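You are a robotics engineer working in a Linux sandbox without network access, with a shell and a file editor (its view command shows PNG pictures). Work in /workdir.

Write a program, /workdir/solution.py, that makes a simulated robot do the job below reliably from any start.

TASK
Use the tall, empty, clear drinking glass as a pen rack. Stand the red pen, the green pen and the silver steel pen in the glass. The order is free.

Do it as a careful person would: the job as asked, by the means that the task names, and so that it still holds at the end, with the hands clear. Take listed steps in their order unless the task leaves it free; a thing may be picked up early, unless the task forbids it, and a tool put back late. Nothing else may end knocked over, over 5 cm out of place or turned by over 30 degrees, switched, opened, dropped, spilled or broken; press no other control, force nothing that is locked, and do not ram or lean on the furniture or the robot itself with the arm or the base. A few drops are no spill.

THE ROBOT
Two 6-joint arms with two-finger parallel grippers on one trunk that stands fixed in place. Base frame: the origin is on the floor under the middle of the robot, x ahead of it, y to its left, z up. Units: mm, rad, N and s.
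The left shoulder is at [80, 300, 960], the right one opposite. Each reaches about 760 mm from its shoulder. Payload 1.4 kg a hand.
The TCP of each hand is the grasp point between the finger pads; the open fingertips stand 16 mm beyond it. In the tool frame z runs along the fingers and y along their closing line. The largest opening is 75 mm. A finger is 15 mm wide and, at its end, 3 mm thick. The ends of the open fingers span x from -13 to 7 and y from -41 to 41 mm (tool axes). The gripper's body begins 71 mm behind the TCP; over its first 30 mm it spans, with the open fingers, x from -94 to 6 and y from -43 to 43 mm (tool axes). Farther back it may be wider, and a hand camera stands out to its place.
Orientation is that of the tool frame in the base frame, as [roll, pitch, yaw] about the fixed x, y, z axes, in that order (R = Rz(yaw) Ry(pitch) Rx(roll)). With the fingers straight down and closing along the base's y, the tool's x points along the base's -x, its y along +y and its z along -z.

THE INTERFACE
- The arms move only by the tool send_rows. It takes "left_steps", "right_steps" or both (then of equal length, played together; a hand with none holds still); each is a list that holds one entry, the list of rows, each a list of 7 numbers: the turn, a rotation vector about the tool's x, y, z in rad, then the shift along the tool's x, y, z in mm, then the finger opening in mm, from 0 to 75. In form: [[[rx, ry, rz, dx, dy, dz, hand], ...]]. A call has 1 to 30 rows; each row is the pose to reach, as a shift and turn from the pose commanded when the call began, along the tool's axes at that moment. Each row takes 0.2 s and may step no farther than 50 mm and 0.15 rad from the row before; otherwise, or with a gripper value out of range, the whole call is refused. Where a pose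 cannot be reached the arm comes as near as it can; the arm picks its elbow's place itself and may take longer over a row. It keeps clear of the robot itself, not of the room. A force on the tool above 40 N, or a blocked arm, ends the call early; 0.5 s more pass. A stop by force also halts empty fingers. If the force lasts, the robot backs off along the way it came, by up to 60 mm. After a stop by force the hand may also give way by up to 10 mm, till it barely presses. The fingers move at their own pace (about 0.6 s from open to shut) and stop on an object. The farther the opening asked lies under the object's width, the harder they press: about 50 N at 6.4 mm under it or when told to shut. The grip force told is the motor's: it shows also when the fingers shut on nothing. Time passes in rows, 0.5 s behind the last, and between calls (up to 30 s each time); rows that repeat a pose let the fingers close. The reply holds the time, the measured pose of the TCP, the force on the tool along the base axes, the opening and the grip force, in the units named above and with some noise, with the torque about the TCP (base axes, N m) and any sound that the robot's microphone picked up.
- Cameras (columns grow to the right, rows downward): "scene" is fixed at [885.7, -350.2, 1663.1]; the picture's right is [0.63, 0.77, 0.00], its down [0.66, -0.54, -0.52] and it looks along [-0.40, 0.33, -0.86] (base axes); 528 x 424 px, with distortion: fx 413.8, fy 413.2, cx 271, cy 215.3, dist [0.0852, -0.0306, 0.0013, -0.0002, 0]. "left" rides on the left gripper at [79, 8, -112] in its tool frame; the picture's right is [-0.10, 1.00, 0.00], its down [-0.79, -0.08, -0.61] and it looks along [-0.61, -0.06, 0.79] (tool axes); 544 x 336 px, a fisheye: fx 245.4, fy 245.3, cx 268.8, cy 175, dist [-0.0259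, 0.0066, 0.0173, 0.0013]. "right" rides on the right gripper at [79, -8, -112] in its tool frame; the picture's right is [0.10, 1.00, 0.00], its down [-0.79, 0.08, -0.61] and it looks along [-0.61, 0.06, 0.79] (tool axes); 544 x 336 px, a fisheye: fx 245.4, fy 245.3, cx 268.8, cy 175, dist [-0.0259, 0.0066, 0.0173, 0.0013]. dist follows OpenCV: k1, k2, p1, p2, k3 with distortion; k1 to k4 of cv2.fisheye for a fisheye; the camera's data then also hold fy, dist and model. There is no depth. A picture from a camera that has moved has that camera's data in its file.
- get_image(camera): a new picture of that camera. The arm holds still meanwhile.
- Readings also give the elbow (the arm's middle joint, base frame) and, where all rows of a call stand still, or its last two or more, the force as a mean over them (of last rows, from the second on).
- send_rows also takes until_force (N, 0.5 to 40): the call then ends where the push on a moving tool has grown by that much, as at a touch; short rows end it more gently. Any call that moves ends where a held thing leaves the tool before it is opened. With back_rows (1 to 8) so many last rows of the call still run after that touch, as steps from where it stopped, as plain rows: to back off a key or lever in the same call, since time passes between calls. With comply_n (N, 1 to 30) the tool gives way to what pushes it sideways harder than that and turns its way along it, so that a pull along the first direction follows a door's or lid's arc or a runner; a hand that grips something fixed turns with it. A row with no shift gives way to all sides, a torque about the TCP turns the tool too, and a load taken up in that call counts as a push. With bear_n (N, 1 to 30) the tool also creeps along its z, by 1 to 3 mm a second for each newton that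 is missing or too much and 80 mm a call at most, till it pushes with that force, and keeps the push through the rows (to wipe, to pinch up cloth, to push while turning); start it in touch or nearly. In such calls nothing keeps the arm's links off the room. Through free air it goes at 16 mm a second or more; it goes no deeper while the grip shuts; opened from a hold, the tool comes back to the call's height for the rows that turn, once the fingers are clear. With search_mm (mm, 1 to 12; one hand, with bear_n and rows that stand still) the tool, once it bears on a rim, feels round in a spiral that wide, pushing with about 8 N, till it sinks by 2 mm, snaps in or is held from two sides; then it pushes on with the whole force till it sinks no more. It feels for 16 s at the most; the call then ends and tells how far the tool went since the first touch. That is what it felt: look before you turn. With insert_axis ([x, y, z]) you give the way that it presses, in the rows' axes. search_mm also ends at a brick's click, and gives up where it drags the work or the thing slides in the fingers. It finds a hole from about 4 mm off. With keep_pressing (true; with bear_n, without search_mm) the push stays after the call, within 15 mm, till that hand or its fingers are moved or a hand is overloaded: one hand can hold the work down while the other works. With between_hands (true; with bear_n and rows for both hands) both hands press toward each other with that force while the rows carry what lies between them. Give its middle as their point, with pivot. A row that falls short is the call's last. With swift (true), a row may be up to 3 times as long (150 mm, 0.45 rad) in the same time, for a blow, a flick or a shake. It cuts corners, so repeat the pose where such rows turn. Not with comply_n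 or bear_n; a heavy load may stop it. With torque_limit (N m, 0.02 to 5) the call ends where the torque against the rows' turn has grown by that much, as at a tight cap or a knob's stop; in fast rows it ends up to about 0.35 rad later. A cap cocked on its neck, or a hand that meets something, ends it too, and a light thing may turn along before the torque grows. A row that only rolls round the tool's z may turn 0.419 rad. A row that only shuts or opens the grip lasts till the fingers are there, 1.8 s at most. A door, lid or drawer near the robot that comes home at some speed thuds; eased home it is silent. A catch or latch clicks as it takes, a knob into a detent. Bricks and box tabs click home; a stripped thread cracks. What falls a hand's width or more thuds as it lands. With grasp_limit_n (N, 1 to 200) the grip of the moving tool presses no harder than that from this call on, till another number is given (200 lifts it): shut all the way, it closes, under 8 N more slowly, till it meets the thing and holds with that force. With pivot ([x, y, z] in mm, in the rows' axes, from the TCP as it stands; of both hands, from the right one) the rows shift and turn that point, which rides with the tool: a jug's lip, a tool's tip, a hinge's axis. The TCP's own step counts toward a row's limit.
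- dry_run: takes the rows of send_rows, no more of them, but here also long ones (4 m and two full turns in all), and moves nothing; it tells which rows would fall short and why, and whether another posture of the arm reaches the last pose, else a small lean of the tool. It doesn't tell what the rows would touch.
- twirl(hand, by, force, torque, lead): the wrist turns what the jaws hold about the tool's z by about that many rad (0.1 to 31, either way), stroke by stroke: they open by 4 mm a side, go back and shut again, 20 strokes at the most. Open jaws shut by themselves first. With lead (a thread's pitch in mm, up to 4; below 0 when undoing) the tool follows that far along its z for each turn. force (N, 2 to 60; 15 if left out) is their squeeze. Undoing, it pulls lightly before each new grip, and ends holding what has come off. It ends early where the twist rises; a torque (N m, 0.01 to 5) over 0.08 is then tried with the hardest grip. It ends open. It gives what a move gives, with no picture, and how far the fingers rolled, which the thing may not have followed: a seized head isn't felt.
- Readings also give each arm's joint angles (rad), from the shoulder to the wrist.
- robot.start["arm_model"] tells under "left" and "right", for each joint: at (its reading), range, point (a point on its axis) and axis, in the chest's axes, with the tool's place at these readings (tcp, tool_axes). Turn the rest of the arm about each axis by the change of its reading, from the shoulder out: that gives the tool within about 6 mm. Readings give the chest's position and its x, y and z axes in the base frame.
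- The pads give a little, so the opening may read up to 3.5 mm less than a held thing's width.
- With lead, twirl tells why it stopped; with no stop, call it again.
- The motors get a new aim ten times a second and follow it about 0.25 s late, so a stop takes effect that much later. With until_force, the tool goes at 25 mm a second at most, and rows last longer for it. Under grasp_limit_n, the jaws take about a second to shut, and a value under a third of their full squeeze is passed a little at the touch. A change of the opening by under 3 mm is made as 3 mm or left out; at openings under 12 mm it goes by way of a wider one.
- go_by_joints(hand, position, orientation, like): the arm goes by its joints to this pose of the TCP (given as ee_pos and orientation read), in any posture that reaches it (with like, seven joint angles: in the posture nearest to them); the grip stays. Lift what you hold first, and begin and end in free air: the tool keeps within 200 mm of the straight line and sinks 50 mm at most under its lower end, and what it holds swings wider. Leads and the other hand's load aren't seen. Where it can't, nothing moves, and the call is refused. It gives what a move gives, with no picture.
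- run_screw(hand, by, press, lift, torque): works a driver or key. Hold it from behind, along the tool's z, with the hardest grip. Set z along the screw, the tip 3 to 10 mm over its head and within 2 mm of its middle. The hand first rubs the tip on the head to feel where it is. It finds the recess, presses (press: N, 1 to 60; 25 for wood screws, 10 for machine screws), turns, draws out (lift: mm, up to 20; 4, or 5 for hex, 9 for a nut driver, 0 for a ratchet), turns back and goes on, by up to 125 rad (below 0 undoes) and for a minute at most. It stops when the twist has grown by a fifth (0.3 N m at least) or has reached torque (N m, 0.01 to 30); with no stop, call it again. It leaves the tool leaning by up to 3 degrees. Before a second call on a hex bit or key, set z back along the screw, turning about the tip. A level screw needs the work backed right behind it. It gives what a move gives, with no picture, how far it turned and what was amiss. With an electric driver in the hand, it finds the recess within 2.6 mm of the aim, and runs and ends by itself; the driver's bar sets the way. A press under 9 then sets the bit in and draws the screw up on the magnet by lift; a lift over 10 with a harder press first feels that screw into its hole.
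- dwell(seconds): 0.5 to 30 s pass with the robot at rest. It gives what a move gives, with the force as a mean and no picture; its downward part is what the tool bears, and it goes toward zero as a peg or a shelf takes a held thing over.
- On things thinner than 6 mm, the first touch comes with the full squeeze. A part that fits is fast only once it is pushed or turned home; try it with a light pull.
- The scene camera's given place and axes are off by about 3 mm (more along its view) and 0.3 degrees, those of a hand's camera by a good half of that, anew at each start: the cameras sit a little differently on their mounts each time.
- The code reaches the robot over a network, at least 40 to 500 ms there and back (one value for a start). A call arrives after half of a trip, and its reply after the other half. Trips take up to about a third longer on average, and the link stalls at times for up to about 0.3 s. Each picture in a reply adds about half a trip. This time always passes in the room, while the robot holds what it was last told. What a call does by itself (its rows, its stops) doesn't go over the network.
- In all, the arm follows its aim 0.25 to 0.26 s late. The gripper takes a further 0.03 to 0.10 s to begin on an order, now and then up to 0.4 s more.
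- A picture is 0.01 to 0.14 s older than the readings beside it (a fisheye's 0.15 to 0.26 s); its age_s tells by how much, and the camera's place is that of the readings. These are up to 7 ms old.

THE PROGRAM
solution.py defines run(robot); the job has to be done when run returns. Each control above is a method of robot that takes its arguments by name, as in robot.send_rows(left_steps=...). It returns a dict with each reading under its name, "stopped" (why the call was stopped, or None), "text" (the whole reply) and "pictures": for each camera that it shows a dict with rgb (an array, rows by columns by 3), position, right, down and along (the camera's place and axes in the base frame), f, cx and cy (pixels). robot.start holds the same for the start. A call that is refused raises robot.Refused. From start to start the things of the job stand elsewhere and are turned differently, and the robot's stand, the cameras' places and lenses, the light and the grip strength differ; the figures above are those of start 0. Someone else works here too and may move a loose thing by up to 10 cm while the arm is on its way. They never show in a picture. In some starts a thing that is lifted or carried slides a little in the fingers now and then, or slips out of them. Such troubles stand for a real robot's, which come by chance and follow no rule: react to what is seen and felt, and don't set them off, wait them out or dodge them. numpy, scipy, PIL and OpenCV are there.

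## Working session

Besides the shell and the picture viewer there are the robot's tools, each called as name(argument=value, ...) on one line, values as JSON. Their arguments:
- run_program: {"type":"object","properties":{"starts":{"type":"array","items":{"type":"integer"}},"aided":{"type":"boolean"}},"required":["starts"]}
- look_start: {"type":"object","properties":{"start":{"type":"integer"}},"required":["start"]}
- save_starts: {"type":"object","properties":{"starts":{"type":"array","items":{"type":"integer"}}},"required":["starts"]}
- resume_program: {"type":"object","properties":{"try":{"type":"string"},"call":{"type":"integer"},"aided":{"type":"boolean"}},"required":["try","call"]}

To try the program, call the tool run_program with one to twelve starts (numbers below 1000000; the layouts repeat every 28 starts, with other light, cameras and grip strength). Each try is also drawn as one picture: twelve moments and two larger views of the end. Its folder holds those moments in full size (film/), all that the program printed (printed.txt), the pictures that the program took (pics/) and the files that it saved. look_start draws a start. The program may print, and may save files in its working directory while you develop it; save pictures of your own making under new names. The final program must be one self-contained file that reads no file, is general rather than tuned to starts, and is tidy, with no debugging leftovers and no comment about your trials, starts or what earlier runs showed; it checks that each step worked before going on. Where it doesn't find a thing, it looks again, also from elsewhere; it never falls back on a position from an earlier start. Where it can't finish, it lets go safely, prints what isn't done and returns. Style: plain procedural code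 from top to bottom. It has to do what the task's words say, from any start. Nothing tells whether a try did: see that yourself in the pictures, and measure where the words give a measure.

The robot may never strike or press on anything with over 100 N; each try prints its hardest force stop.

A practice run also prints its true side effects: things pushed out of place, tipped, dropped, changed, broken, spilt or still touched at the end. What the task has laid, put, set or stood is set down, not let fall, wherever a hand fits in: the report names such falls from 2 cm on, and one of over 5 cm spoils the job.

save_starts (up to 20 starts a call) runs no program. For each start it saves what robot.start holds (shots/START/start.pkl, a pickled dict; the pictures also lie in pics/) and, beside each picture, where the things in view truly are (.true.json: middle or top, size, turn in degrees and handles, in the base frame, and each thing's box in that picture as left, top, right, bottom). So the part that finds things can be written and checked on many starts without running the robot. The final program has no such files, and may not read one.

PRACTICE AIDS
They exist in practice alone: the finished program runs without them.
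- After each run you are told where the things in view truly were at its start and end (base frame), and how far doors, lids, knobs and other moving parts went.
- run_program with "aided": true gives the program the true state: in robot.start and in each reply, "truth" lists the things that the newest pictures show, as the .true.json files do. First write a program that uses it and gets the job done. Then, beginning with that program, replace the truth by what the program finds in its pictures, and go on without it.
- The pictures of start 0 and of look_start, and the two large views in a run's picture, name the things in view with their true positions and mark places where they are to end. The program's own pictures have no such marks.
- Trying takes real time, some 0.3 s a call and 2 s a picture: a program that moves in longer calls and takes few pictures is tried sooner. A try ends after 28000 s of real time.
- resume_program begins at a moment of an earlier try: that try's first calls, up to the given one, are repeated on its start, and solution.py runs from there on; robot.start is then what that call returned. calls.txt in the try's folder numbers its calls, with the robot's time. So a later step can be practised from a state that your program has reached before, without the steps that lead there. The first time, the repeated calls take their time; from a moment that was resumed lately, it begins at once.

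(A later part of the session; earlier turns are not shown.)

```bash
cd /workdir; ls -la . src tmp | head -120; cat src/a_head.py src/b_geom.py
```

```text
.:
total 108
drwxr-xr-x   9 agent agent  4096 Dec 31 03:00 .
drwxr-xr-x  22 root  root   4096 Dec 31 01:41 ..
-rw-r--r--   1 agent agent  2059 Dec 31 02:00 cam.py
-rw-r--r--   1 agent agent  1490 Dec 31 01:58 exp1.py
-rw-r--r--   1 agent agent  1297 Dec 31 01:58 exp_base.py
-rw-r--r--   1 agent agent  2049 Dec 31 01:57 kin.py
-rw-r--r--   1 agent agent  1725 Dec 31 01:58 kin_core.py
-rw-r--r--   1 agent agent   587 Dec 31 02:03 layouts.py
-rw-r--r--   1 agent agent   306 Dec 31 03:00 lib.py
-rw-r--r--   1 agent agent   646 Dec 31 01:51 montage.py
drwxr-xr-x   3 agent agent  4096 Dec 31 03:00 old
drwxr-xr-x   2 agent agent  4096 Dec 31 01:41 pics
-rw-r--r--   1 agent agent  4232 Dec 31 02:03 plan0.py
drwxr-xr-x   5 agent agent  4096 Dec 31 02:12 runs
drwxr-xr-x 122 agent agent  4096 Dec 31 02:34 shots
-rw-r--r--   1 agent agent   627 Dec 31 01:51 show_truth.py
-rw-r--r--   1 agent agent   413 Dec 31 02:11 showlog.py
-rw-r--r--   1 agent agent 20812 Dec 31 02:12 solution.py
drwxr-xr-x   2 agent agent  4096 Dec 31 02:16 src
drwxr-xr-x   3 agent agent  4096 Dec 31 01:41 start0
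drwxr-xr-x   2 agent agent  4096 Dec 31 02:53 tmp

src:
total 68
drwxr-xr-x 2 agent agent  4096 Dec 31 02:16 .
drwxr-xr-x 9 agent agent  4096 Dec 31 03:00 ..
-rw-r--r-- 1 agent agent  2672 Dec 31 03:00 a_head.py
-rw-r--r-- 1 agent agent  5449 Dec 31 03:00 b_geom.py
-rw-r--r-- 1 agent agent 15359 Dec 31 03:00 c_vision.py
-rw-r--r-- 1 agent agent 10791 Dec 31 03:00 d_plan.py
-rw-r--r-- 1 agent agent  3348 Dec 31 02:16 e_move.py
-rw-r--r-- 1 agent agent  5696 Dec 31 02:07 t_aided1.py
-rw-r--r-- 1 agent agent  1833 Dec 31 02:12 t_sysid.py
-rw-r--r-- 1 agent agent   835 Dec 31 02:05 x_dev.py

tmp:
total 7228
drwxr-xr-x 2 agent agent    4096 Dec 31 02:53 .
drwxr-xr-x 9 agent agent    4096 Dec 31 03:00 ..
-rw-r--r-- 1 agent agent    1044 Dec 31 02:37 bottletest.py
-rw-r--r-- 1 agent agent     783 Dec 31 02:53 closetest.py
-rw-r--r-- 1 agent agent     812 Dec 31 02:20 crops.py
-rw-r--r-- 1 agent agent     374 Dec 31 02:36 edgeview.py
-rw-r--r-- 1 agent agent    1211 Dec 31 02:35 frames.py
-rw-r--r-- 1 agent agent    1065 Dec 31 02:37 glasstest.py
-rw-r--r-- 1 agent agent    1394 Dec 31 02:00 handview.py
-rw-r--r-- 1 agent agent 5662586 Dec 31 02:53 m1.png
-rw-r--r-- 1 agent agent 1670978 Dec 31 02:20 m2.png
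-rw-r--r-- 1 agent agent     680 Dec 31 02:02 ortho.py
-rw-r--r-- 1 agent agent    1370 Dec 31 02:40 pentest.py
-rw-r--r-- 1 agent agent    1137 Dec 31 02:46 penview.py
-rw-r--r-- 1 agent agent    2139 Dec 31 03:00 plantest.py
-rw-r--r-- 1 agent agent    1415 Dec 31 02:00 pnp.py
-rw-r--r-- 1 agent agent     578 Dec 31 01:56 tab.py
-rw-r--r-- 1 agent agent    1381 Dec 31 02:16 vistest.py
"""Stand the red, the green and the steel pen in the drinking glass.

A pen is pinched near one end, swung upright, led into the glass under the eyes of the scene camera
and of the other hand, lowered to the glass's floor and let go. A pen that lies out of reach of that
grasp is first laid down nearer to the robot. Units are mm and rad, in the base frame unless noted.
"""
import cv2
import numpy as np
from scipy.spatial.transform import Rotation

DEG = np.pi / 180
UP = np.array([0.0, 0.0, 1.0])

# The things on the table. The short pen comes first, while the rim is still free for the fingers.
TABLE = 780.0
PEN_LENGTH = {"steel": 124.0, "red": 142.0, "green": 142.0}
PEN_RADIUS = 5.0
RIM, RIM_RADIUS = TABLE + 115, 38.0
FLOOR, FOOT_RADIUS = TABLE + 9, 31.0
CAP, CAP_RADIUS, BOTTLE_RADIUS = TABLE + 216, 16.0, 33.0
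NOWHERE = np.array([3000.0, 3000.0])

# Where to search, and the least scores that count as a find.
WORK_CENTRE, WORK_REACH = np.array([590.0, 30.0]), np.array([280.0, 440.0])
PEN_MATCH, GLASS_MATCH, BOTTLE_MATCH = 0.34, 0.38, 0.08

# The arms. Their joints are swing, shoulder, elbow, wrist pitch, wrist yaw and roll.
SIDE = {"left": 1.0, "right": -1.0}
OTHER = {"left": "right", "right": "left"}
BASE = {"left": np.array([60.0, 300.0, 960.0]), "right": np.array([60.0, -300.0, 960.0])}
SHOULDER, UPPER_ARM, FOREARM, FOREARM_BEND, WRIST_LINK = 20.0, 264.0, 252.2, 0.2402, 74.0
WRIST_TO_TCP = np.array([44.0, 0.0, 166.3])
JOINT_LOW = np.array([-1.6, -1.4, 0.24, -1.536, -1.536, -2.059])
JOINT_HIGH = np.array([1.6, 2.059, 3.0, 1.536, 1.536, 2.059])
SIDEWAYS_LIMIT = 590.0

# The hand, in tool axes: its camera, balls (x, y, z, r) that cover it, and corners of its parts.
HAND_CAMERA = np.array([79.0, 0.0, -112.0])
HAND_BALLS = np.array(
    [(x, side * y, z, r) for side in (-1, 1) for x, y, z, r in
     [(-8, 18, -20, 14), (-32, 18, -38, 15), (-3, 30, -55, 10), (-45, 30, -58, 12),
      (-84, 30, -62, 10), (-4, 33, -88, 12), (-84, 33, -88, 12)]]
    + [(-44, 0, -120, 33), (-44, 0, -166, 36), (40, 0, -120, 10), (87, 0, -122, 24)], float)
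FINGER = np.array([(7, 0, 16), (7, 3, 16), (-13, 0, 16), (6, 20, -37), (6, 25, -64), (6, 0, -64),
                   (-94, 0, -58), (-94, 25, -58)], float)
FINGER_UNDERSIDE = np.array([(7, side * y, z) for side in (-1, 1) for z in range(-60, 17, 4)
                             for y in (5, 18 - 0.3 * z)])
PALM = np.array([(x, y, z) for x in (-94, 6) for y in (-60, 0, 60) for z in (-58, -150)], float)
WIDE, OPEN, AJAR, SHUT = 75.0, 40.0, 21.0, 0.0
END_GRIP = {"steel": 21.0, "red": 26.0, "green": 26.0}


class Setback(Exception):
    """A step did not work, and the job has to be looked at afresh."""


# ---------------------------------------------------------------- geometry

def turn(axis, angle):
    """Rotation matrices about the x, y or z axis (0, 1, 2)."""
    angle = np.asarray(angle, float)
    i, j = (axis + 1) % 3, (axis + 2) % 3
    rot = np.zeros(angle.shape + (3, 3))
    rot[..., axis, axis] = 1
    rot[..., i, i] = rot[..., j, j] = np.cos(angle)
    rot[..., j, i] = np.sin(angle)
    rot[..., i, j] = -np.sin(angle)
    return rot


def heading(yaw):
    return np.stack([np.cos(yaw), np.sin(yaw)], -1)


def at_height(xy, z):
    xy = np.asarray(xy, float)
    return np.concatenate([xy, np.broadcast_to(z, xy.shape[:-1])[..., None]], -1)


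def norm(v):
    return np.linalg.norm(v, axis=-1)


def unit(v):
    return v / (norm(v)[..., None] + 1e-9)


def combinations(*values):
    return [g.ravel() for g in np.meshgrid(*values, indexing="ij")]


def gap_to_segment(points, a, b):
    share = np.clip((points - a) @ (b - a) / ((b - a) @ (b - a)), 0, 1)
    return norm(points - a - share[..., None] * (b - a))


def circle(xy, radius, z):
    return at_height(xy + radius * heading(np.arange(0, 360, 15) * DEG), z)


def pose_in(read, hand):
    return np.array(read[hand + "_ee_pos"]), Rotation.from_euler("xyz", read[hand + "_orientation"]).as_matrix()


def forward(hand, q):
    """The tool's pose at these joint angles, and points on the links behind it."""
    swing, shoulder, elbow, pitch, yaw, roll = np.moveaxis(q, -1, 0)
    plane = turn(2, swing)
    elbow_at = BASE[hand] + SHOULDER * plane[..., 0] + UPPER_ARM * (plane @ turn(1, shoulder))[..., 2]
    pitch_at = elbow_at + FOREARM * (plane @ turn(1, shoulder + elbow - FOREARM_BEND))[..., 2]
    link = plane @ turn(1, shoulder + elbow + pitch)
    wrist = pitch_at + WRIST_LINK * link[..., 2]
    rot = link @ turn(0, yaw) @ turn(2, roll)
    links = [wrist - 62 * link[..., 0]] + [pitch_at + s * (elbow_at - pitch_at) for s in (0, 0.3, 0.6, 1)]
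    return wrist + rot @ WRIST_TO_TCP, rot, np.stack(links, -2)


def inverse(hand, pos, rot):
    """Joint angles for a tool pose, and about how many mm it lies inside the arm's reach."""
    wrist = pos - rot @ WRIST_TO_TCP - BASE[hand]
    swing = np.arctan2(wrist[..., 1], wrist[..., 0])
    local = turn(2, -swing) @ rot
    slope = np.arctan2(local[..., 0, 2], local[..., 2, 2]) % (2 * np.pi)
    yaw = -np.arcsin(np.clip(local[..., 1, 2], -1, 1))
    roll = np.arctan2(local[..., 1, 0], local[..., 1, 1])
    out = norm(wrist[..., :2]) - SHOULDER - WRIST_LINK * np.sin(slope)
    up = wrist[..., 2] - WRIST_LINK * np.cos(slope)
    span = np.hypot(out, up)
    bend = np.arccos(np.clip((span**2 - UPPER_ARM**2 - FOREARM**2) / (2 * UPPER_ARM * FOREARM), -1, 1))
    shoulder = np.arctan2(out, up) - np.arctan2(FOREARM * np.sin(bend), UPPER_ARM + FOREARM * np.cos(bend))
    elbow = bend + FOREARM_BEND
    q = np.stack([swing, shoulder, elbow, slope - shoulder - elbow, yaw, roll], -1)
    joint_room = 150 * np.minimum(q - JOINT_LOW, JOINT_HIGH - q).min(-1)
    return q, np.minimum(joint_room, UPPER_ARM + FOREARM - span)


def arm_balls(hand, q, extra=np.zeros((0, 4))):
    """Centres and radii of balls that cover the arm, with extra ones given in tool axes."""
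    pos, rot, links = forward(hand, q)
    balls = np.vstack([HAND_BALLS, extra])
    centres = pos[..., None, :] + balls[:, :3] @ np.swapaxes(rot, -1, -2)
    return np.concatenate([centres, links], -2), np.r_[balls[:, 3], 42, 48, 38, 38, 48]


def clearance(centres, radii, posts):
    """Least gap from the balls to the table, the room's sides and upright posts (xy, radius, top)."""
    gap = np.minimum(centres[..., 2] - TABLE, SIDEWAYS_LIMIT - abs(centres[..., 1]))
    for xy, radius, top in posts:
        beside, above = norm(centres[..., :2] - xy) - radius, centres[..., 2] - top
        outside = np.hypot(np.maximum(beside, 0), np.maximum(above, 0))
        gap = np.minimum(gap, outside + np.minimum(np.maximum(beside, above), 0))
    return (gap - radii).min(-1)



def gap_between(centres, radii, other_centres, other_radii):
    """Least gap from each set of balls to one other set."""
    return ((norm(centres[..., None, :] - other_centres) - other_radii).min(-1) - radii).min(-1)


def posts_of(world, with_glass=True):
    """The bottle and the glass, with the pens that stick out of it, as upright posts."""
    posts = [(world["bottle"], BOTTLE_RADIUS, CAP - 40), (world["bottle"], CAP_RADIUS + 3, CAP)]
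    if with_glass:
        posts.append((world["glass"], RIM_RADIUS + 5, RIM + 30) if world["standing"] else (world["glass"], RIM_RADIUS + 2, RIM))
    return posts


def pen_ends(name, pen):
    half = heading(pen["yaw"]) * PEN_LENGTH[name] / 2
    return pen["xy"] - half, pen["xy"] + half


def on_held_pen(lean, distance):
    """A point so far along a pinched pen, in tool axes. The fingertips took it leaning, in touch with the table."""
    depth = 16 - (PEN_RADIUS - 9 * abs(np.sin(lean))) / np.cos(lean)
    return np.stack(np.broadcast_arrays(distance * np.cos(lean), 0.0, depth + distance * np.sin(lean)), -1)


def held_balls(grasp):
    """Balls over the fingertips and over the pen that they hold, in tool axes."""
    tips = np.array([(0, -15, 8, 9), (0, 15, 8, 9)], float)
    if grasp is None:
        return tips
    points = on_held_pen(grasp["lean"], grasp["ahead"] - np.linspace(0, PEN_LENGTH[grasp["name"]], 10))
    return np.vstack([tips, np.c_[points, np.full(len(points), PEN_RADIUS)]])
```

```bash
cd /workdir; cat src/c_vision.py
```

```text
# ---------------------------------------------------------------- pictures

def camera_axes(cam):
    return np.array([cam["right"], cam["down"], cam["along"]], float)


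def project(cam, points):
    """Pixel positions of points in the base frame."""
    x, y, z = np.moveaxis((points - cam["position"]) @ camera_axes(cam).T, -1, 0)
    k = cam["dist"]
    if cam["model"] == "fisheye":
        off_axis = np.hypot(x, y) + 1e-9
        angle = np.arctan2(off_axis, z)
        scale = angle * np.polyval([k[3], k[2], k[1], k[0], 1], angle**2) / off_axis
        u, v = x * scale, y * scale
    else:
        x, y = x / np.maximum(z, 1), y / np.maximum(z, 1)
        r2 = np.minimum(x * x + y * y, 1.2)
        scale = np.polyval([k[4], k[1], k[0], 1], r2)
        u = x * scale + 2 * k[2] * x * y + k[3] * (r2 + 2 * x * x)
        v = y * scale + 2 * k[3] * x * y + k[2] * (r2 + 2 * y * y)
    return np.clip(np.stack([cam["cx"] + cam["f"] * u, cam["cy"] + cam["fy"] * v], -1), -2000, 2000)


def turned_camera(cam, rotation_vector):
    right, down, along = Rotation.from_rotvec(rotation_vector).apply(camera_axes(cam))
    return {**cam, "right": right, "down": down, "along": along}


def shifted_camera(cam, shift):
    return {**cam, "position": cam["position"] + shift}


def blot(cam, mask, points, grow=0):
    """Clear the mask over the outline of these points."""
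    outline = cv2.convexHull(project(cam, points).round().astype(np.int32))
    cv2.fillConvexPoly(mask, outline, 0)
    cv2.polylines(mask, [outline], True, 0, 2 * grow + 1)


def masked(cam, posts=(), pens=()):
    """The picture with upright posts and lying pens masked out."""
    clear = cam["clear"].copy()
    for xy, radius, top in posts:
        if xy is not NOWHERE:
            blot(cam, clear, np.vstack([circle(xy, radius + 2, TABLE), circle(xy, radius + 2, top)]))
    for name, pen in pens:
        blot(cam, clear, np.vstack([circle(end, 10, TABLE + PEN_RADIUS) for end in pen_ends(name, pen)]))
    return {**cam, "clear": clear}


def table_only(cam, corner):
    """The picture with what lies beyond the table's edges masked out."""
    outline = corner + 2 + np.array([(0, 0), (600, 0), (600, 900), (0, 900), (0, 0)])
    border = at_height(np.vstack([np.linspace(a, b, 30) for a, b in zip(outline, outline[1:])]), TABLE)
    top = cv2.fillPoly(np.zeros_like(cam["clear"]), [project(cam, border).round().astype(np.int32)], 1)
    return {**cam, "clear": cam["clear"] * top}


def log_colours(rgb):
    return np.log(rgb.astype(np.float32) + 12)


def prepare(cam, camera, read):
    """Add to a picture its log colours and a mask of where the robot does not hide the room."""
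    rows, columns = np.indices(cam["rgb"].shape[:2])
    clear = np.ones(rows.shape, np.uint8)
    if cam["model"] == "fisheye":
        clear[np.hypot(columns - cam["cx"], rows - cam["cy"]) > 1.05 * cam["f"]] = 0
    for hand in SIDE:
        pos, rot = pose_in(read, hand)
        if hand == camera:
            for side in (-1, 1):
                finger = FINGER * [1, side, 1] + [0, side * read[hand + "_opening"] / 2, 0]
                blot(cam, clear, pos + finger @ rot.T, grow=4)
            blot(cam, clear, pos + PALM @ rot.T, grow=4)
        else:
            for centre, radius in zip(*arm_balls(hand, inverse(hand, pos, rot)[0], held_balls(None))):
                if (centre - cam["position"]) @ cam["along"] > radius:
                    blot(cam, clear, centre + circle(0, radius + 10, 0) @ camera_axes(cam))
    return {**cam, "colours": cv2.GaussianBlur(log_colours(cam["rgb"]), (0, 0), 0.6), "clear": clear}


def changes(cam, before):
    """A picture that is plain grey but for what has changed since an earlier one from the same place."""
    ratio = np.exp(cam["colours"] - before["colours"])
    return {**cam, "rgb": np.clip(110 * ratio - 12, 0, 255).astype(np.uint8), "clear": cam["clear"] * before["clear"]}


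def sample(cam, picture, points):
    """A picture's values at a grid of points in the base frame."""
    pixels = project(cam, points).astype(np.float32)
    return cv2.remap(picture, pixels[..., 0], pixels[..., 1], cv2.INTER_LINEAR)


def plane_grid(centre, along, across, reach, step):
    """Points on a plane, with columns along one direction and rows across it."""
    a, b = (np.arange(-(r // step), r // step + 1) * step for r in np.broadcast_to(reach, 2))
    return centre + a[None, :, None] * along + b[:, None, None] * across


def level_grid(xy, z, reach, step, yaw=0.0):
    return plane_grid(at_height(xy, z), *turn(2, yaw).T[:2], reach, step)


def facing_axes(cam, point, direction):
    """Two axes square to the line of sight to a point, the first as near to the direction as can be."""
    sight = unit(point - cam["position"])
    across = unit(np.cross(sight, direction))
    return np.cross(across, sight), across


def shifted(picture, columns, rows):
    """The picture's values so many columns and rows farther on."""
    move = np.float32([[1, 0, -columns], [0, 1, -rows]])
    return cv2.warpAffine(picture, move, picture.shape[1::-1], borderMode=cv2.BORDER_REPLICATE)


def peak(scores, places):
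    best = np.unravel_index(np.argmax(scores), scores.shape)
    return places[best], float(scores[best])


# ---------------------------------------------------------------- finding the table, the bottle and the glass

def find_edge(cam, centre, yaw, reach):
    """A point on the table's edge: the last long straight line on the way toward yaw. NaN if there is none."""
    grid = level_grid(centre, TABLE, reach, 2.0, yaw)
    grey = sample(cam, cam["colours"], grid).mean(-1)
    clear = cv2.erode(sample(cam, cam["clear"], grid), np.ones((5, 5), np.uint8)) > 0
    slope = np.ma.array(abs(shifted(grey, 1, 0) - shifted(grey, -1, 0)), mask=~clear)
    strength = np.where(clear.sum(0) > 50, np.ma.median(slope, 0).filled(0), 0)
    lines = np.flatnonzero((strength > max(0.05, 0.3 * strength.max())) & (strength > np.roll(strength, 1)))
    return grid[0, lines[-1]] if len(lines) else np.full(3, np.nan)


def find_corner(cam):
    """The x of the table's near edge and the y of its right edge, each NaN if it is not seen."""
    near = find_edge(cam, WORK_CENTRE + [-160, 60], 0.0, (130, 270))
    right = find_edge(cam, WORK_CENTRE + [50, -300], np.pi / 2, (150, 190))
    return np.array([near[0], right[1]])


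def outline_scores(cam, feet):
    """How well the picture's lines follow the rim, the foot and the two sides of a glass standing at each point."""
    rows, columns = np.gradient(cam["colours"].mean(-1))
    power, cosine, sine = (cv2.GaussianBlur(v, (0, 0), 0.9) for v in
                           (columns**2 + rows**2, rows**2 - columns**2, -2 * rows * columns))
    noise = 2 * np.median(power[cam["clear"] > 0]) + 2e-5
    lines = np.stack([cosine, sine], -1) * (cam["clear"] / (power + noise))[..., None]

    toward = cam["position"] - feet
    facing = np.arctan2(toward[:, 1], toward[:, 0])[:, None]
    height, flare = RIM - TABLE, RIM_RADIUS - FOOT_RADIUS
    graze = np.arccos(np.minimum((FOOT_RADIUS + flare / height * toward[:, 2]) / norm(toward[:, :2]), 1))[:, None]
    around, upward = np.linspace(-np.pi, np.pi, 40), np.linspace(0.1, 0.85, 10)
    curves = [at_height((RIM_RADIUS - 1) * heading(facing + around), height),
              at_height(FOOT_RADIUS * heading(facing + around[12:28]), 2)]
    curves += [at_height((FOOT_RADIUS + flare * upward)[:, None] * heading(facing + side * graze), height * upward)
               for side in (-1, 1)]
    scores = []
    for curve in curves:
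        points = feet[:, None] + curve
        course = np.gradient(project(cam, points), axis=1)
        doubled = heading(2 * np.arctan2(course[..., 1], course[..., 0]))
        scores.append((sample(cam, lines, points) * doubled).sum(-1).mean(1))
    return np.array(scores)


def find_bottle(cam):
    """The bottle's place, from its round yellow cap and its upright sides, and how well that matched."""
    grid = level_grid(WORK_CENTRE + [100, 0], CAP - 8, (250, WORK_REACH[1]), 2.0)
    colours = sample(cam, cam["colours"], grid) - np.median(cam["colours"][cam["clear"] > 0], 0)
    yellow = np.clip((colours[..., :2].min(-1) - colours[..., 2] - 0.1) / 0.2, 0, 1) * sample(cam, cam["clear"], grid)
    radius = norm(np.indices((35, 35)).T - 17) * 2.0
    disc, surround = radius < CAP_RADIUS + 2, abs(radius - CAP_RADIUS - 14) < 4
    cap = cv2.filter2D(yellow, -1, disc / disc.sum() - 0.6 * surround / surround.sum()).ravel()
    likely = np.argsort(-cap)[:1500]
    places = grid.reshape(-1, 3)[likely, :2]
    sides = outline_scores(cam, at_height(places, TABLE))[2:].mean(0)
    return peak(cap[likely] * (0.5 + 0.5 * sides), places)


def find_glass(cam, xy, reach, bottle):
    """The glass's place within reach of xy, from the bright ring of its rim and its outline, and how well that matched."""
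    step = 1.5
    grid = level_grid(xy, RIM, np.add(reach, RIM_RADIUS + 8), step)
    grey = sample(cam, cam["colours"], grid).mean(-1)
    clear = cv2.erode(sample(cam, cam["clear"], grid), np.ones((7, 7), np.uint8))
    ring = np.zeros_like(grey)
    for way in heading(np.arange(24) * np.pi / 24) / step:
        inner, outer = shifted(grey, *way * -4), shifted(grey, *way * 4)
        ridge = np.tanh((grey - (inner + outer) / 2 - 0.3 * abs(inner - outer)) / 0.04) * clear
        for side in (-1, 1):
            ring += shifted(np.maximum(ridge, -0.3), *way * side * (RIM_RADIUS - 1)) / 48
    allowed = (abs(grid[..., :2] - xy) <= reach).all(-1) & (norm(grid[..., :2] - bottle) > 58)
    likely = np.argsort(-ring[allowed])[:8000]
    places = grid[allowed][likely, :2]
    return peak(0.3 * ring[allowed][likely] + [0.4, 0.1, 0.1, 0.1] @ outline_scores(cam, at_height(places, TABLE)), places)


def aim_error(cam, world):
    """The turn that makes a hand's camera show the glass where it is known to be; none if it is not seen there."""
    rim = at_height(world["glass"], RIM)
    offsets = plane_grid(0, *facing_axes(cam, rim, UP), 0.12 * norm(rim - cam["position"]), 1.5).reshape(-1, 3)
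    view = masked(cam, posts_of(world, with_glass=False)[1:])
    scores = [0.55, 0.15, 0.15, 0.15] @ outline_scores(view, at_height(world["glass"], TABLE) + offsets)
    offset, score = peak(scores, offsets)
    note('aim_error', offset.round(), round(score, 2))  # DEV
    return np.cross(unit(rim + offset - cam["position"]), unit(rim - cam["position"])) * (score > GLASS_MATCH)


# ---------------------------------------------------------------- finding pens

def pen_evidence(cam, grid, step):
    """Where something stands out from the colour around it: at all, as red, as green, and as neither."""
    picture = sample(cam, cam["rgb"], grid)
    clear = cv2.erode(sample(cam, cam["clear"], grid), np.ones((3, 3), np.uint8))[..., None]
    # Masked places are chequered black and white, so that they cancel in the median.
    chequer = (255 * (np.indices(clear.shape).sum(0) % 2)).astype(np.uint8)
    background = cv2.medianBlur(np.where(clear, picture, chequer), int(54 / step) | 1)
    change = (log_colours(picture) - log_colours(background)) * clear
    red, green, blue = np.moveaxis(change, -1, 0)
    evidence = {"any": np.tanh(cv2.blur(abs(change).mean(-1), (3, 3)) / 0.12)**2,
                "red": np.clip((red - np.maximum(green, blue) - 0.12) / 0.25, 0, 1),
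                "green": np.clip((green - np.maximum(red, blue) - 0.04) / 0.15, 0, 1)}
    evidence["steel"] = evidence["any"] * (1 - 2 * evidence["red"] - 2 * evidence["green"])
    return {kind: (value - 0.25) * clear[..., 0] for kind, value in evidence.items()}


def pen_pattern(name):
    """A pen with its point forward, as strips: evidence, weight, from and to along it, from and to beside it."""
    half = PEN_LENGTH[name] / 2
    alone = [(-0.5, -half, half, 17, 25), (-0.2, half + 2, half + 22, -5, 5), (-0.2, -half - 22, -half - 2, -5, 5)]
    if name == "steel":
        return [("any", *strip) for strip in alone] + [(name, 0.9, -half, half - 3, -5, 5)]
    return [("any", 0.3 * weight, *extent) for weight, *extent in alone] + [
        ("any", 0.28, -half, half - 3, -4, 4), (name, 0.58, -62, 20, -4, 4), (name, -0.12, -90, -62, -4, 4),
        (name, -0.12, 20, 54, -4, 4), (name, -0.3, -62, 20, 10, 20)]


def match_pen(cam, name, grid, step, angles, bias, foreshortening=1.0):
    """The point of a grid and the angle from its rows at which a pen fits best, and the score."""
    evidence = pen_evidence(cam, grid, step)
    offsets = plane_grid(0, *np.eye(2), 96, step)
    best = (grid[0, 0], 0.0, -np.inf)
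    for angle in angles:
        along, beside = offsets @ heading(angle), abs(offsets @ heading(angle + np.pi / 2))
        kernels = {"any": 0, name: 0}
        for kind, weight, start, end, inner, outer in pen_pattern(name):
            depth = np.minimum(np.minimum(along - start * foreshortening, end * foreshortening - along),
                               np.minimum(beside - inner, outer - beside))
            strip = np.clip(depth / step + 0.5, 0, 1)
            kernels[kind] += weight * strip / strip.sum()
        scores = bias + sum(cv2.filter2D(evidence[kind], -1, kernel, borderType=cv2.BORDER_CONSTANT)
                            for kind, kernel in kernels.items())
        point, score = peak(scores, grid)
        if score > best[2]:
            best = (point, angle, score)
    return best


def find_lying_pen(cam, name, xy, reach, yaws, bias=lambda xy: 0.0):
    """The best match for a pen on the table within reach of xy, as its middle, yaw and score."""
    for step in (2.5, 1.0):
        grid = level_grid(xy, TABLE + PEN_RADIUS, np.add(reach, 96), step)
        inside = (abs(grid[..., :2] - xy) <= reach).all(-1)
        point, yaw, score = match_pen(cam, name, grid, step, yaws, np.where(inside, bias(grid[..., :2]), -9))
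        xy, reach, yaws = point[:2], 10, yaw + np.arange(-4, 5) * DEG
    return {"xy": xy, "yaw": yaw, "score": score}


def search_table(cam, world, name, corner):
    """A pen's best match on the near part of the table, clear of the things that lie behind the bottle."""
    def bias(xy):
        inside = (xy > corner - 15).all(-1) & (xy[..., 0] < corner[0] + 420) & (xy < world["bottle"] - [45, 70]).any(-1)
        return np.where(inside, 0, -9) - 0.15 * sum(norm(xy - place) < 30 for place in world["doubts"][name])

    if name == "steel":
        cam = masked(table_only(cam, corner), pens=world["lying"].items())
    if name == "steel" or name in world["standing"]:
        cam = masked(cam, posts_of(world))
    return find_lying_pen(cam, name, WORK_CENTRE, WORK_REACH, np.arange(0, 360, 6) * DEG, bias)


def find_held_pen(cam, name, middle, direction):
    """How a pen in the air differs from what is expected, as this camera sees it.

    Gives the two axes square to the line of sight, the middle's offset, the turn toward the second axis and the score.
    """
    step, reach = 1.25, 45
    along, across = facing_axes(cam, middle, direction)
    grid = plane_grid(middle, along, across, reach + 96, step)
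    bias = np.where(norm(grid - middle) < reach, -0.06 * (norm(grid - middle) / reach)**2, -9)
    point, angle, score = match_pen(cam, name, grid, step, np.arange(-24, 25, 1.5) * DEG, bias, along @ direction)
    return along, across, point - middle, np.sin(angle) * (along @ direction), score
```

```bash
cd /workdir; cat src/d_plan.py
```

```text
# ---------------------------------------------------------------- planning

def grasp_pose(spot, yaw, lean, roll):
    """The tool over a lying pen: x toward yaw, fingers leaning that way, rolled about the pen."""
    rot = turn(2, yaw) @ turn(0, np.pi + roll) @ turn(1, lean)
    return at_height(spot, TABLE + PEN_RADIUS) - on_held_pen(lean, 0)[..., 2:] * rot[..., 2], rot


def hover_offset(rot):
    return 32 * UP - 14 * rot[..., 2]


def grasp_cost(world, name, hand, spot, yaw, lean, roll):
    """How awkward it is to pinch or lay a pen at these spots; infinite where it can't be done."""
    pos, rot = grasp_pose(spot, yaw, lean, roll)
    q, room = inverse(hand, pos, rot)
    room = np.minimum(room, inverse(hand, pos + hover_offset(rot), rot)[1])
    inside = (spot - world["corner"]).min(-1)
    usable = (room > 5) & (inside > -8)
    gap = np.zeros(len(spot))
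    gap[usable] = clearance(*arm_balls(hand, q[usable]), posts_of(world))
    for other, pen in world["lying"].items():
        if other != name:
            gap = np.minimum(gap, gap_to_segment(spot, *pen_ends(other, pen)) - 16)
    cost = 0.12 * (roll / DEG)**2 + 1.5 * (np.maximum(16 - room, 0) + np.maximum(24 - gap, 0) + np.maximum(14 - inside, 0))
    return np.where(usable & (gap > 6), cost, np.inf)


def footing(glass, down):
    """Where a pen along `down` stands on the glass's floor if it passes the rim off centre, on the side that it leans to."""
    slope = down[..., :2] / down[..., 2:]
    return at_height(glass + 18 * unit(slope) - (RIM - FLOOR) * slope, FLOOR)


def plan_entry(world, hand, lean, ahead):
    """The easiest way for this hand to lead a pen into the glass, leaning away from those that are in it.

    Gives the cost, the tool's orientation, the way that the pen leans, and how far above the glass's
    floor the pen has to be let go for the fingers to stay off the rim.
    """
    glass, tip = world["glass"], on_held_pen(lean, ahead)
    toward = glass - BASE[hand][:2]
    swerve, bearing, slant = combinations(np.arange(-30, 31, 10) * DEG, np.arange(0, 360, 30) * DEG, np.array([7, 13, 19]) * DEG)
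    yaw = np.arctan2(toward[1], toward[0]) + swerve
    way = heading(yaw + bearing)
    tilt = Rotation.from_rotvec(slant[:, None] * np.cross(UP, at_height(way, 0))).as_matrix()
    rot = tilt @ turn(2, yaw) @ turn(1, np.pi / 2 + lean)
    low = footing(glass, -tilt[..., 2]) - rot @ tip
    underside = low[:, None] + FINGER_UNDERSIDE @ np.swapaxes(rot, 1, 2)
    over_rim = abs(norm(underside[..., :2] - glass) - RIM_RADIUS) < 6
    lift = np.where(over_rim, RIM + 1 - underside[..., 2], 0).max(1).clip(0)
    room = gap = np.inf
    for pos in (at_height(glass, RIM + 55) - rot @ tip, low + lift[:, None] * UP):
        q, spare = inverse(hand, pos, rot)
        room = np.minimum(room, spare)
        gap = np.minimum(gap, clearance(*arm_balls(hand, q), posts_of(world, with_glass=False)))
    cost = (0.1 * abs(swerve) + 0.6 * (slant - 7 * DEG)) / DEG + 1.2 * np.maximum(lift - 3, 0)
    cost += 1.5 * np.maximum(20 - room, 0) + np.maximum(35 - gap, 0)
    cost += 3 * (2 - len(world["standing"])) * np.maximum(-way[:, 0], 0)
    for leaning in world["standing"].values():
        cost += 10 * np.maximum(way @ leaning + 0.3, 0) + 30 * np.maximum(-heading(yaw) @ leaning - 0.7, 0)
    cost[(room < 5) | (gap < 12) | (lift > 28)] = np.inf
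    best = np.argmin(cost)
    return {"cost": cost[best], "rot": rot[best], "way": way[best], "lift": lift[best]}


def standing_grasps(world, name, xy, yaw):
    """For pens lying at xy: the cost and (side, yaw, lean, roll) of the best grasp that can stand each one up."""
    best, grasps = np.full(len(xy), np.inf), np.zeros((len(xy), 4))
    for hand in SIDE:
        for lean in np.arange(0, 31, 5) * DEG:
            entry = plan_entry(world, hand, lean, PEN_LENGTH[name] - END_GRIP[name])["cost"]
            for flip, roll in zip(*combinations([0, np.pi], np.arange(-12, 13, 4) * DEG)) if np.isfinite(entry) else ():
                spot = xy - heading(yaw + flip) * (PEN_LENGTH[name] / 2 - END_GRIP[name])
                cost = entry + grasp_cost(world, name, hand, spot, yaw + flip, lean, roll)
                better = cost < best
                grasps[better] = np.stack(np.broadcast_arrays(SIDE[hand], yaw + flip, lean, roll), -1)[better]
                best[better] = cost[better]
    return best, grasps


def free_places(world, name):
    """Places (xy, yaw) on the near part of the table where a pen may be laid, and the cost of going on from each."""
    x, y, yaw = combinations(world["corner"][0] + np.arange(35, 170, 22), np.arange(-300, 380, 25), np.arange(0, 180, 15) * DEG)
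    xy = np.c_[x, y]
    body = xy[:, None] + heading(yaw)[:, None] * np.linspace(-0.5, 0.5, 9)[:, None] * PEN_LENGTH[name]
    free = (body > world["corner"] + 26).all((1, 2))
    for post, radius, _ in posts_of(world):
        free &= norm(body - post).min(1) > radius + 40
    for other, pen in world["lying"].items():
        if other != name:
            free &= gap_to_segment(body, *pen_ends(other, pen)).min(1) > 40
    xy, yaw = xy[free], yaw[free]
    cost = standing_grasps(world, name, xy, yaw)[0]
    cost = np.where(np.isfinite(cost), np.minimum(cost, 100), 100 + 0.3 * norm(xy - xy[np.argmin(cost)]))
    return np.vstack([xy, xy]), np.r_[yaw, yaw + np.pi], np.r_[cost, cost]


def plan_laying(world, grasp, places):
    """The cost and the tool's pose for laying a held pen at the best of these places."""
    name, (xy, yaw, onward) = grasp["name"], places
    spot = xy + heading(yaw) * (PEN_LENGTH[name] / 2 - grasp["ahead"])
    rolls = np.array([-12, 0, 12]) * DEG
    costs = onward + [0.5 * grasp_cost(world, name, grasp["hand"], spot, yaw, grasp["lean"], roll) for roll in rolls]
    i, j = np.unravel_index(np.argmin(costs), costs.shape)
    return costs[i, j], grasp_pose(spot[j], yaw[j], grasp["lean"], rolls[i])


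def plan_fetching(world, name):
    """The best grasp with which a lying pen can be brought to a handier place."""
    pen, half = world["lying"][name], PEN_LENGTH[name] / 2
    places = free_places(world, name)
    flip, lean, roll, shift = combinations([0, np.pi], np.arange(-45, 31, 5) * DEG, np.arange(-20, 21, 5) * DEG,
                                           np.linspace(-1, 1, 5) * (half - 28))
    spot = pen["xy"] + heading(pen["yaw"] + flip) * shift[:, None]
    grasps = []
    for hand in SIDE:
        costs = grasp_cost(world, name, hand, spot, pen["yaw"] + flip, lean, roll) + 0.1 * (abs(lean / DEG) + abs(shift))
        for i in np.argsort(costs)[:min(20, np.isfinite(costs).sum())]:
            grasp = {"name": name, "hand": hand, "yaw": pen["yaw"] + flip[i], "lean": lean[i], "roll": roll[i],
                     "ahead": half - shift[i], "fetch": True}
            grasps.append({**grasp, "cost": costs[i] + plan_laying(world, grasp, places)[0]})
    return min(grasps, key=lambda grasp: grasp["cost"], default={"cost": np.inf})


def plan_grasp(world, name):
    """The grasp that takes a lying pen straight to the glass or, where that is much harder, one that fetches it."""
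    pen = world["lying"][name]
    (cost,), ((side, yaw, lean, roll),) = standing_grasps(world, name, pen["xy"][None], np.array([pen["yaw"]]))
    grasp = {"name": name, "hand": "left" if side > 0 else "right", "yaw": yaw, "lean": lean, "roll": roll,
             "ahead": PEN_LENGTH[name] - END_GRIP[name], "fetch": False, "cost": cost}
    if np.isinf(cost) or (cost > 45 and name not in world["fetched"]):
        fetching = plan_fetching(world, name)
        if fetching["cost"] + 20 < cost:
            return fetching
    return grasp


def plan_watching(world, hand, camera_now, working_poses, scene):
    """A pose from which this hand's camera sees the glass's mouth from the side, clear of the working arm; or None."""
    mouth = at_height(world["glass"], RIM + 20)
    toward = mouth - BASE[hand]
    yaw, distance, dip = combinations(np.arctan2(toward[1], toward[0]) + np.arange(-40, 41, 10) * DEG,
                                      np.arange(320, 561, 30), np.array([26, 34, 42]) * DEG)
    sight = at_height(heading(yaw) * np.cos(dip)[:, None], -np.sin(dip))
    rot = turn(2, yaw) @ turn(1, np.pi / 2 + dip + 20 * DEG)
    camera = mouth - distance[:, None] * sight
    q, room = inverse(hand, camera - rot @ HAND_CAMERA, rot)
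    balls = arm_balls(hand, q, held_balls(None))
    gap = clearance(*balls, posts_of(world))
    for pose in working_poses:
        gap = np.minimum(gap, gap_between(*balls, *arm_balls(OTHER[hand], inverse(OTHER[hand], *pose)[0])) - 25)
    to_bottle = world["bottle"] - world["glass"]
    cost = 0.15 * distance + 0.5 * np.maximum(70 - gap, 0) + 40 * np.exp(-norm(camera - camera_now) / 80)
    cost += 50 * (sight @ working_poses[-1][1][:, 2])**2 + 50 * (sight @ unit(mouth - scene["position"]))**2
    cost += 0.4 * np.maximum(75 - abs(heading(yaw + np.pi / 2) @ to_bottle), 0)
    cost[(room < 10) | (gap < 35)] = np.inf
    best = np.argmin(cost)
    return (camera[best] - rot[best] @ HAND_CAMERA, rot[best]) if np.isfinite(cost[best]) else None


def plan_route(world, hand, start, goal, other_q, grasp):
    """Joint angles along a short way from start to goal that keeps clear of everything, and a pen over the table."""
    def drawn_back(q, rise, pull):
        pos, rot, _ = forward(hand, q)
        via, room = inverse(hand, pos + rise * UP - pull * at_height(heading(q[0]), 0), rot)
        return via if room > 3 else q

    detours = [(0, 0), (40, 0), (40, -40), (80, 20), (40, 80), (140, 50), (90, 140), (200, 100), (170, 200)]
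    other_balls = arm_balls(OTHER[hand], other_q, held_balls(None))
    best_cost, best = np.inf, None
    for first in [drawn_back(start, *detour) for detour in detours]:
        for second in [drawn_back(goal, *detour) for detour in detours]:
            corners = [start, first, second, goal]
            legs = [np.linspace(a, b, int(abs(b - a).max() / 0.04) + 2)[1:] for a, b in zip(corners, corners[1:])]
            path = np.vstack([start] + legs)
            centres, radii = arm_balls(hand, path, held_balls(grasp))
            gap = np.minimum(clearance(centres, radii, posts_of(world)), gap_between(centres, radii, *other_balls) - 15)
            risk = (np.maximum(45 - gap, 0) / 8)**2
            if grasp is not None:
                pen = centres[:, radii == PEN_RADIUS].mean(1)
                risk += np.maximum(50 - (pen[:, :2] - world["corner"]).min(1), 0) / 15
            cost = norm(np.diff(centres, axis=0)).max(-1) @ (1 + risk[1:])
            if gap.min() > min(10, gap[0] - 2, gap[-1] - 2) and cost < best_cost:
                best_cost, best = cost, path
    if best is None:
        raise Setback(f"there is no clear way for the {hand} hand")
    return best
```

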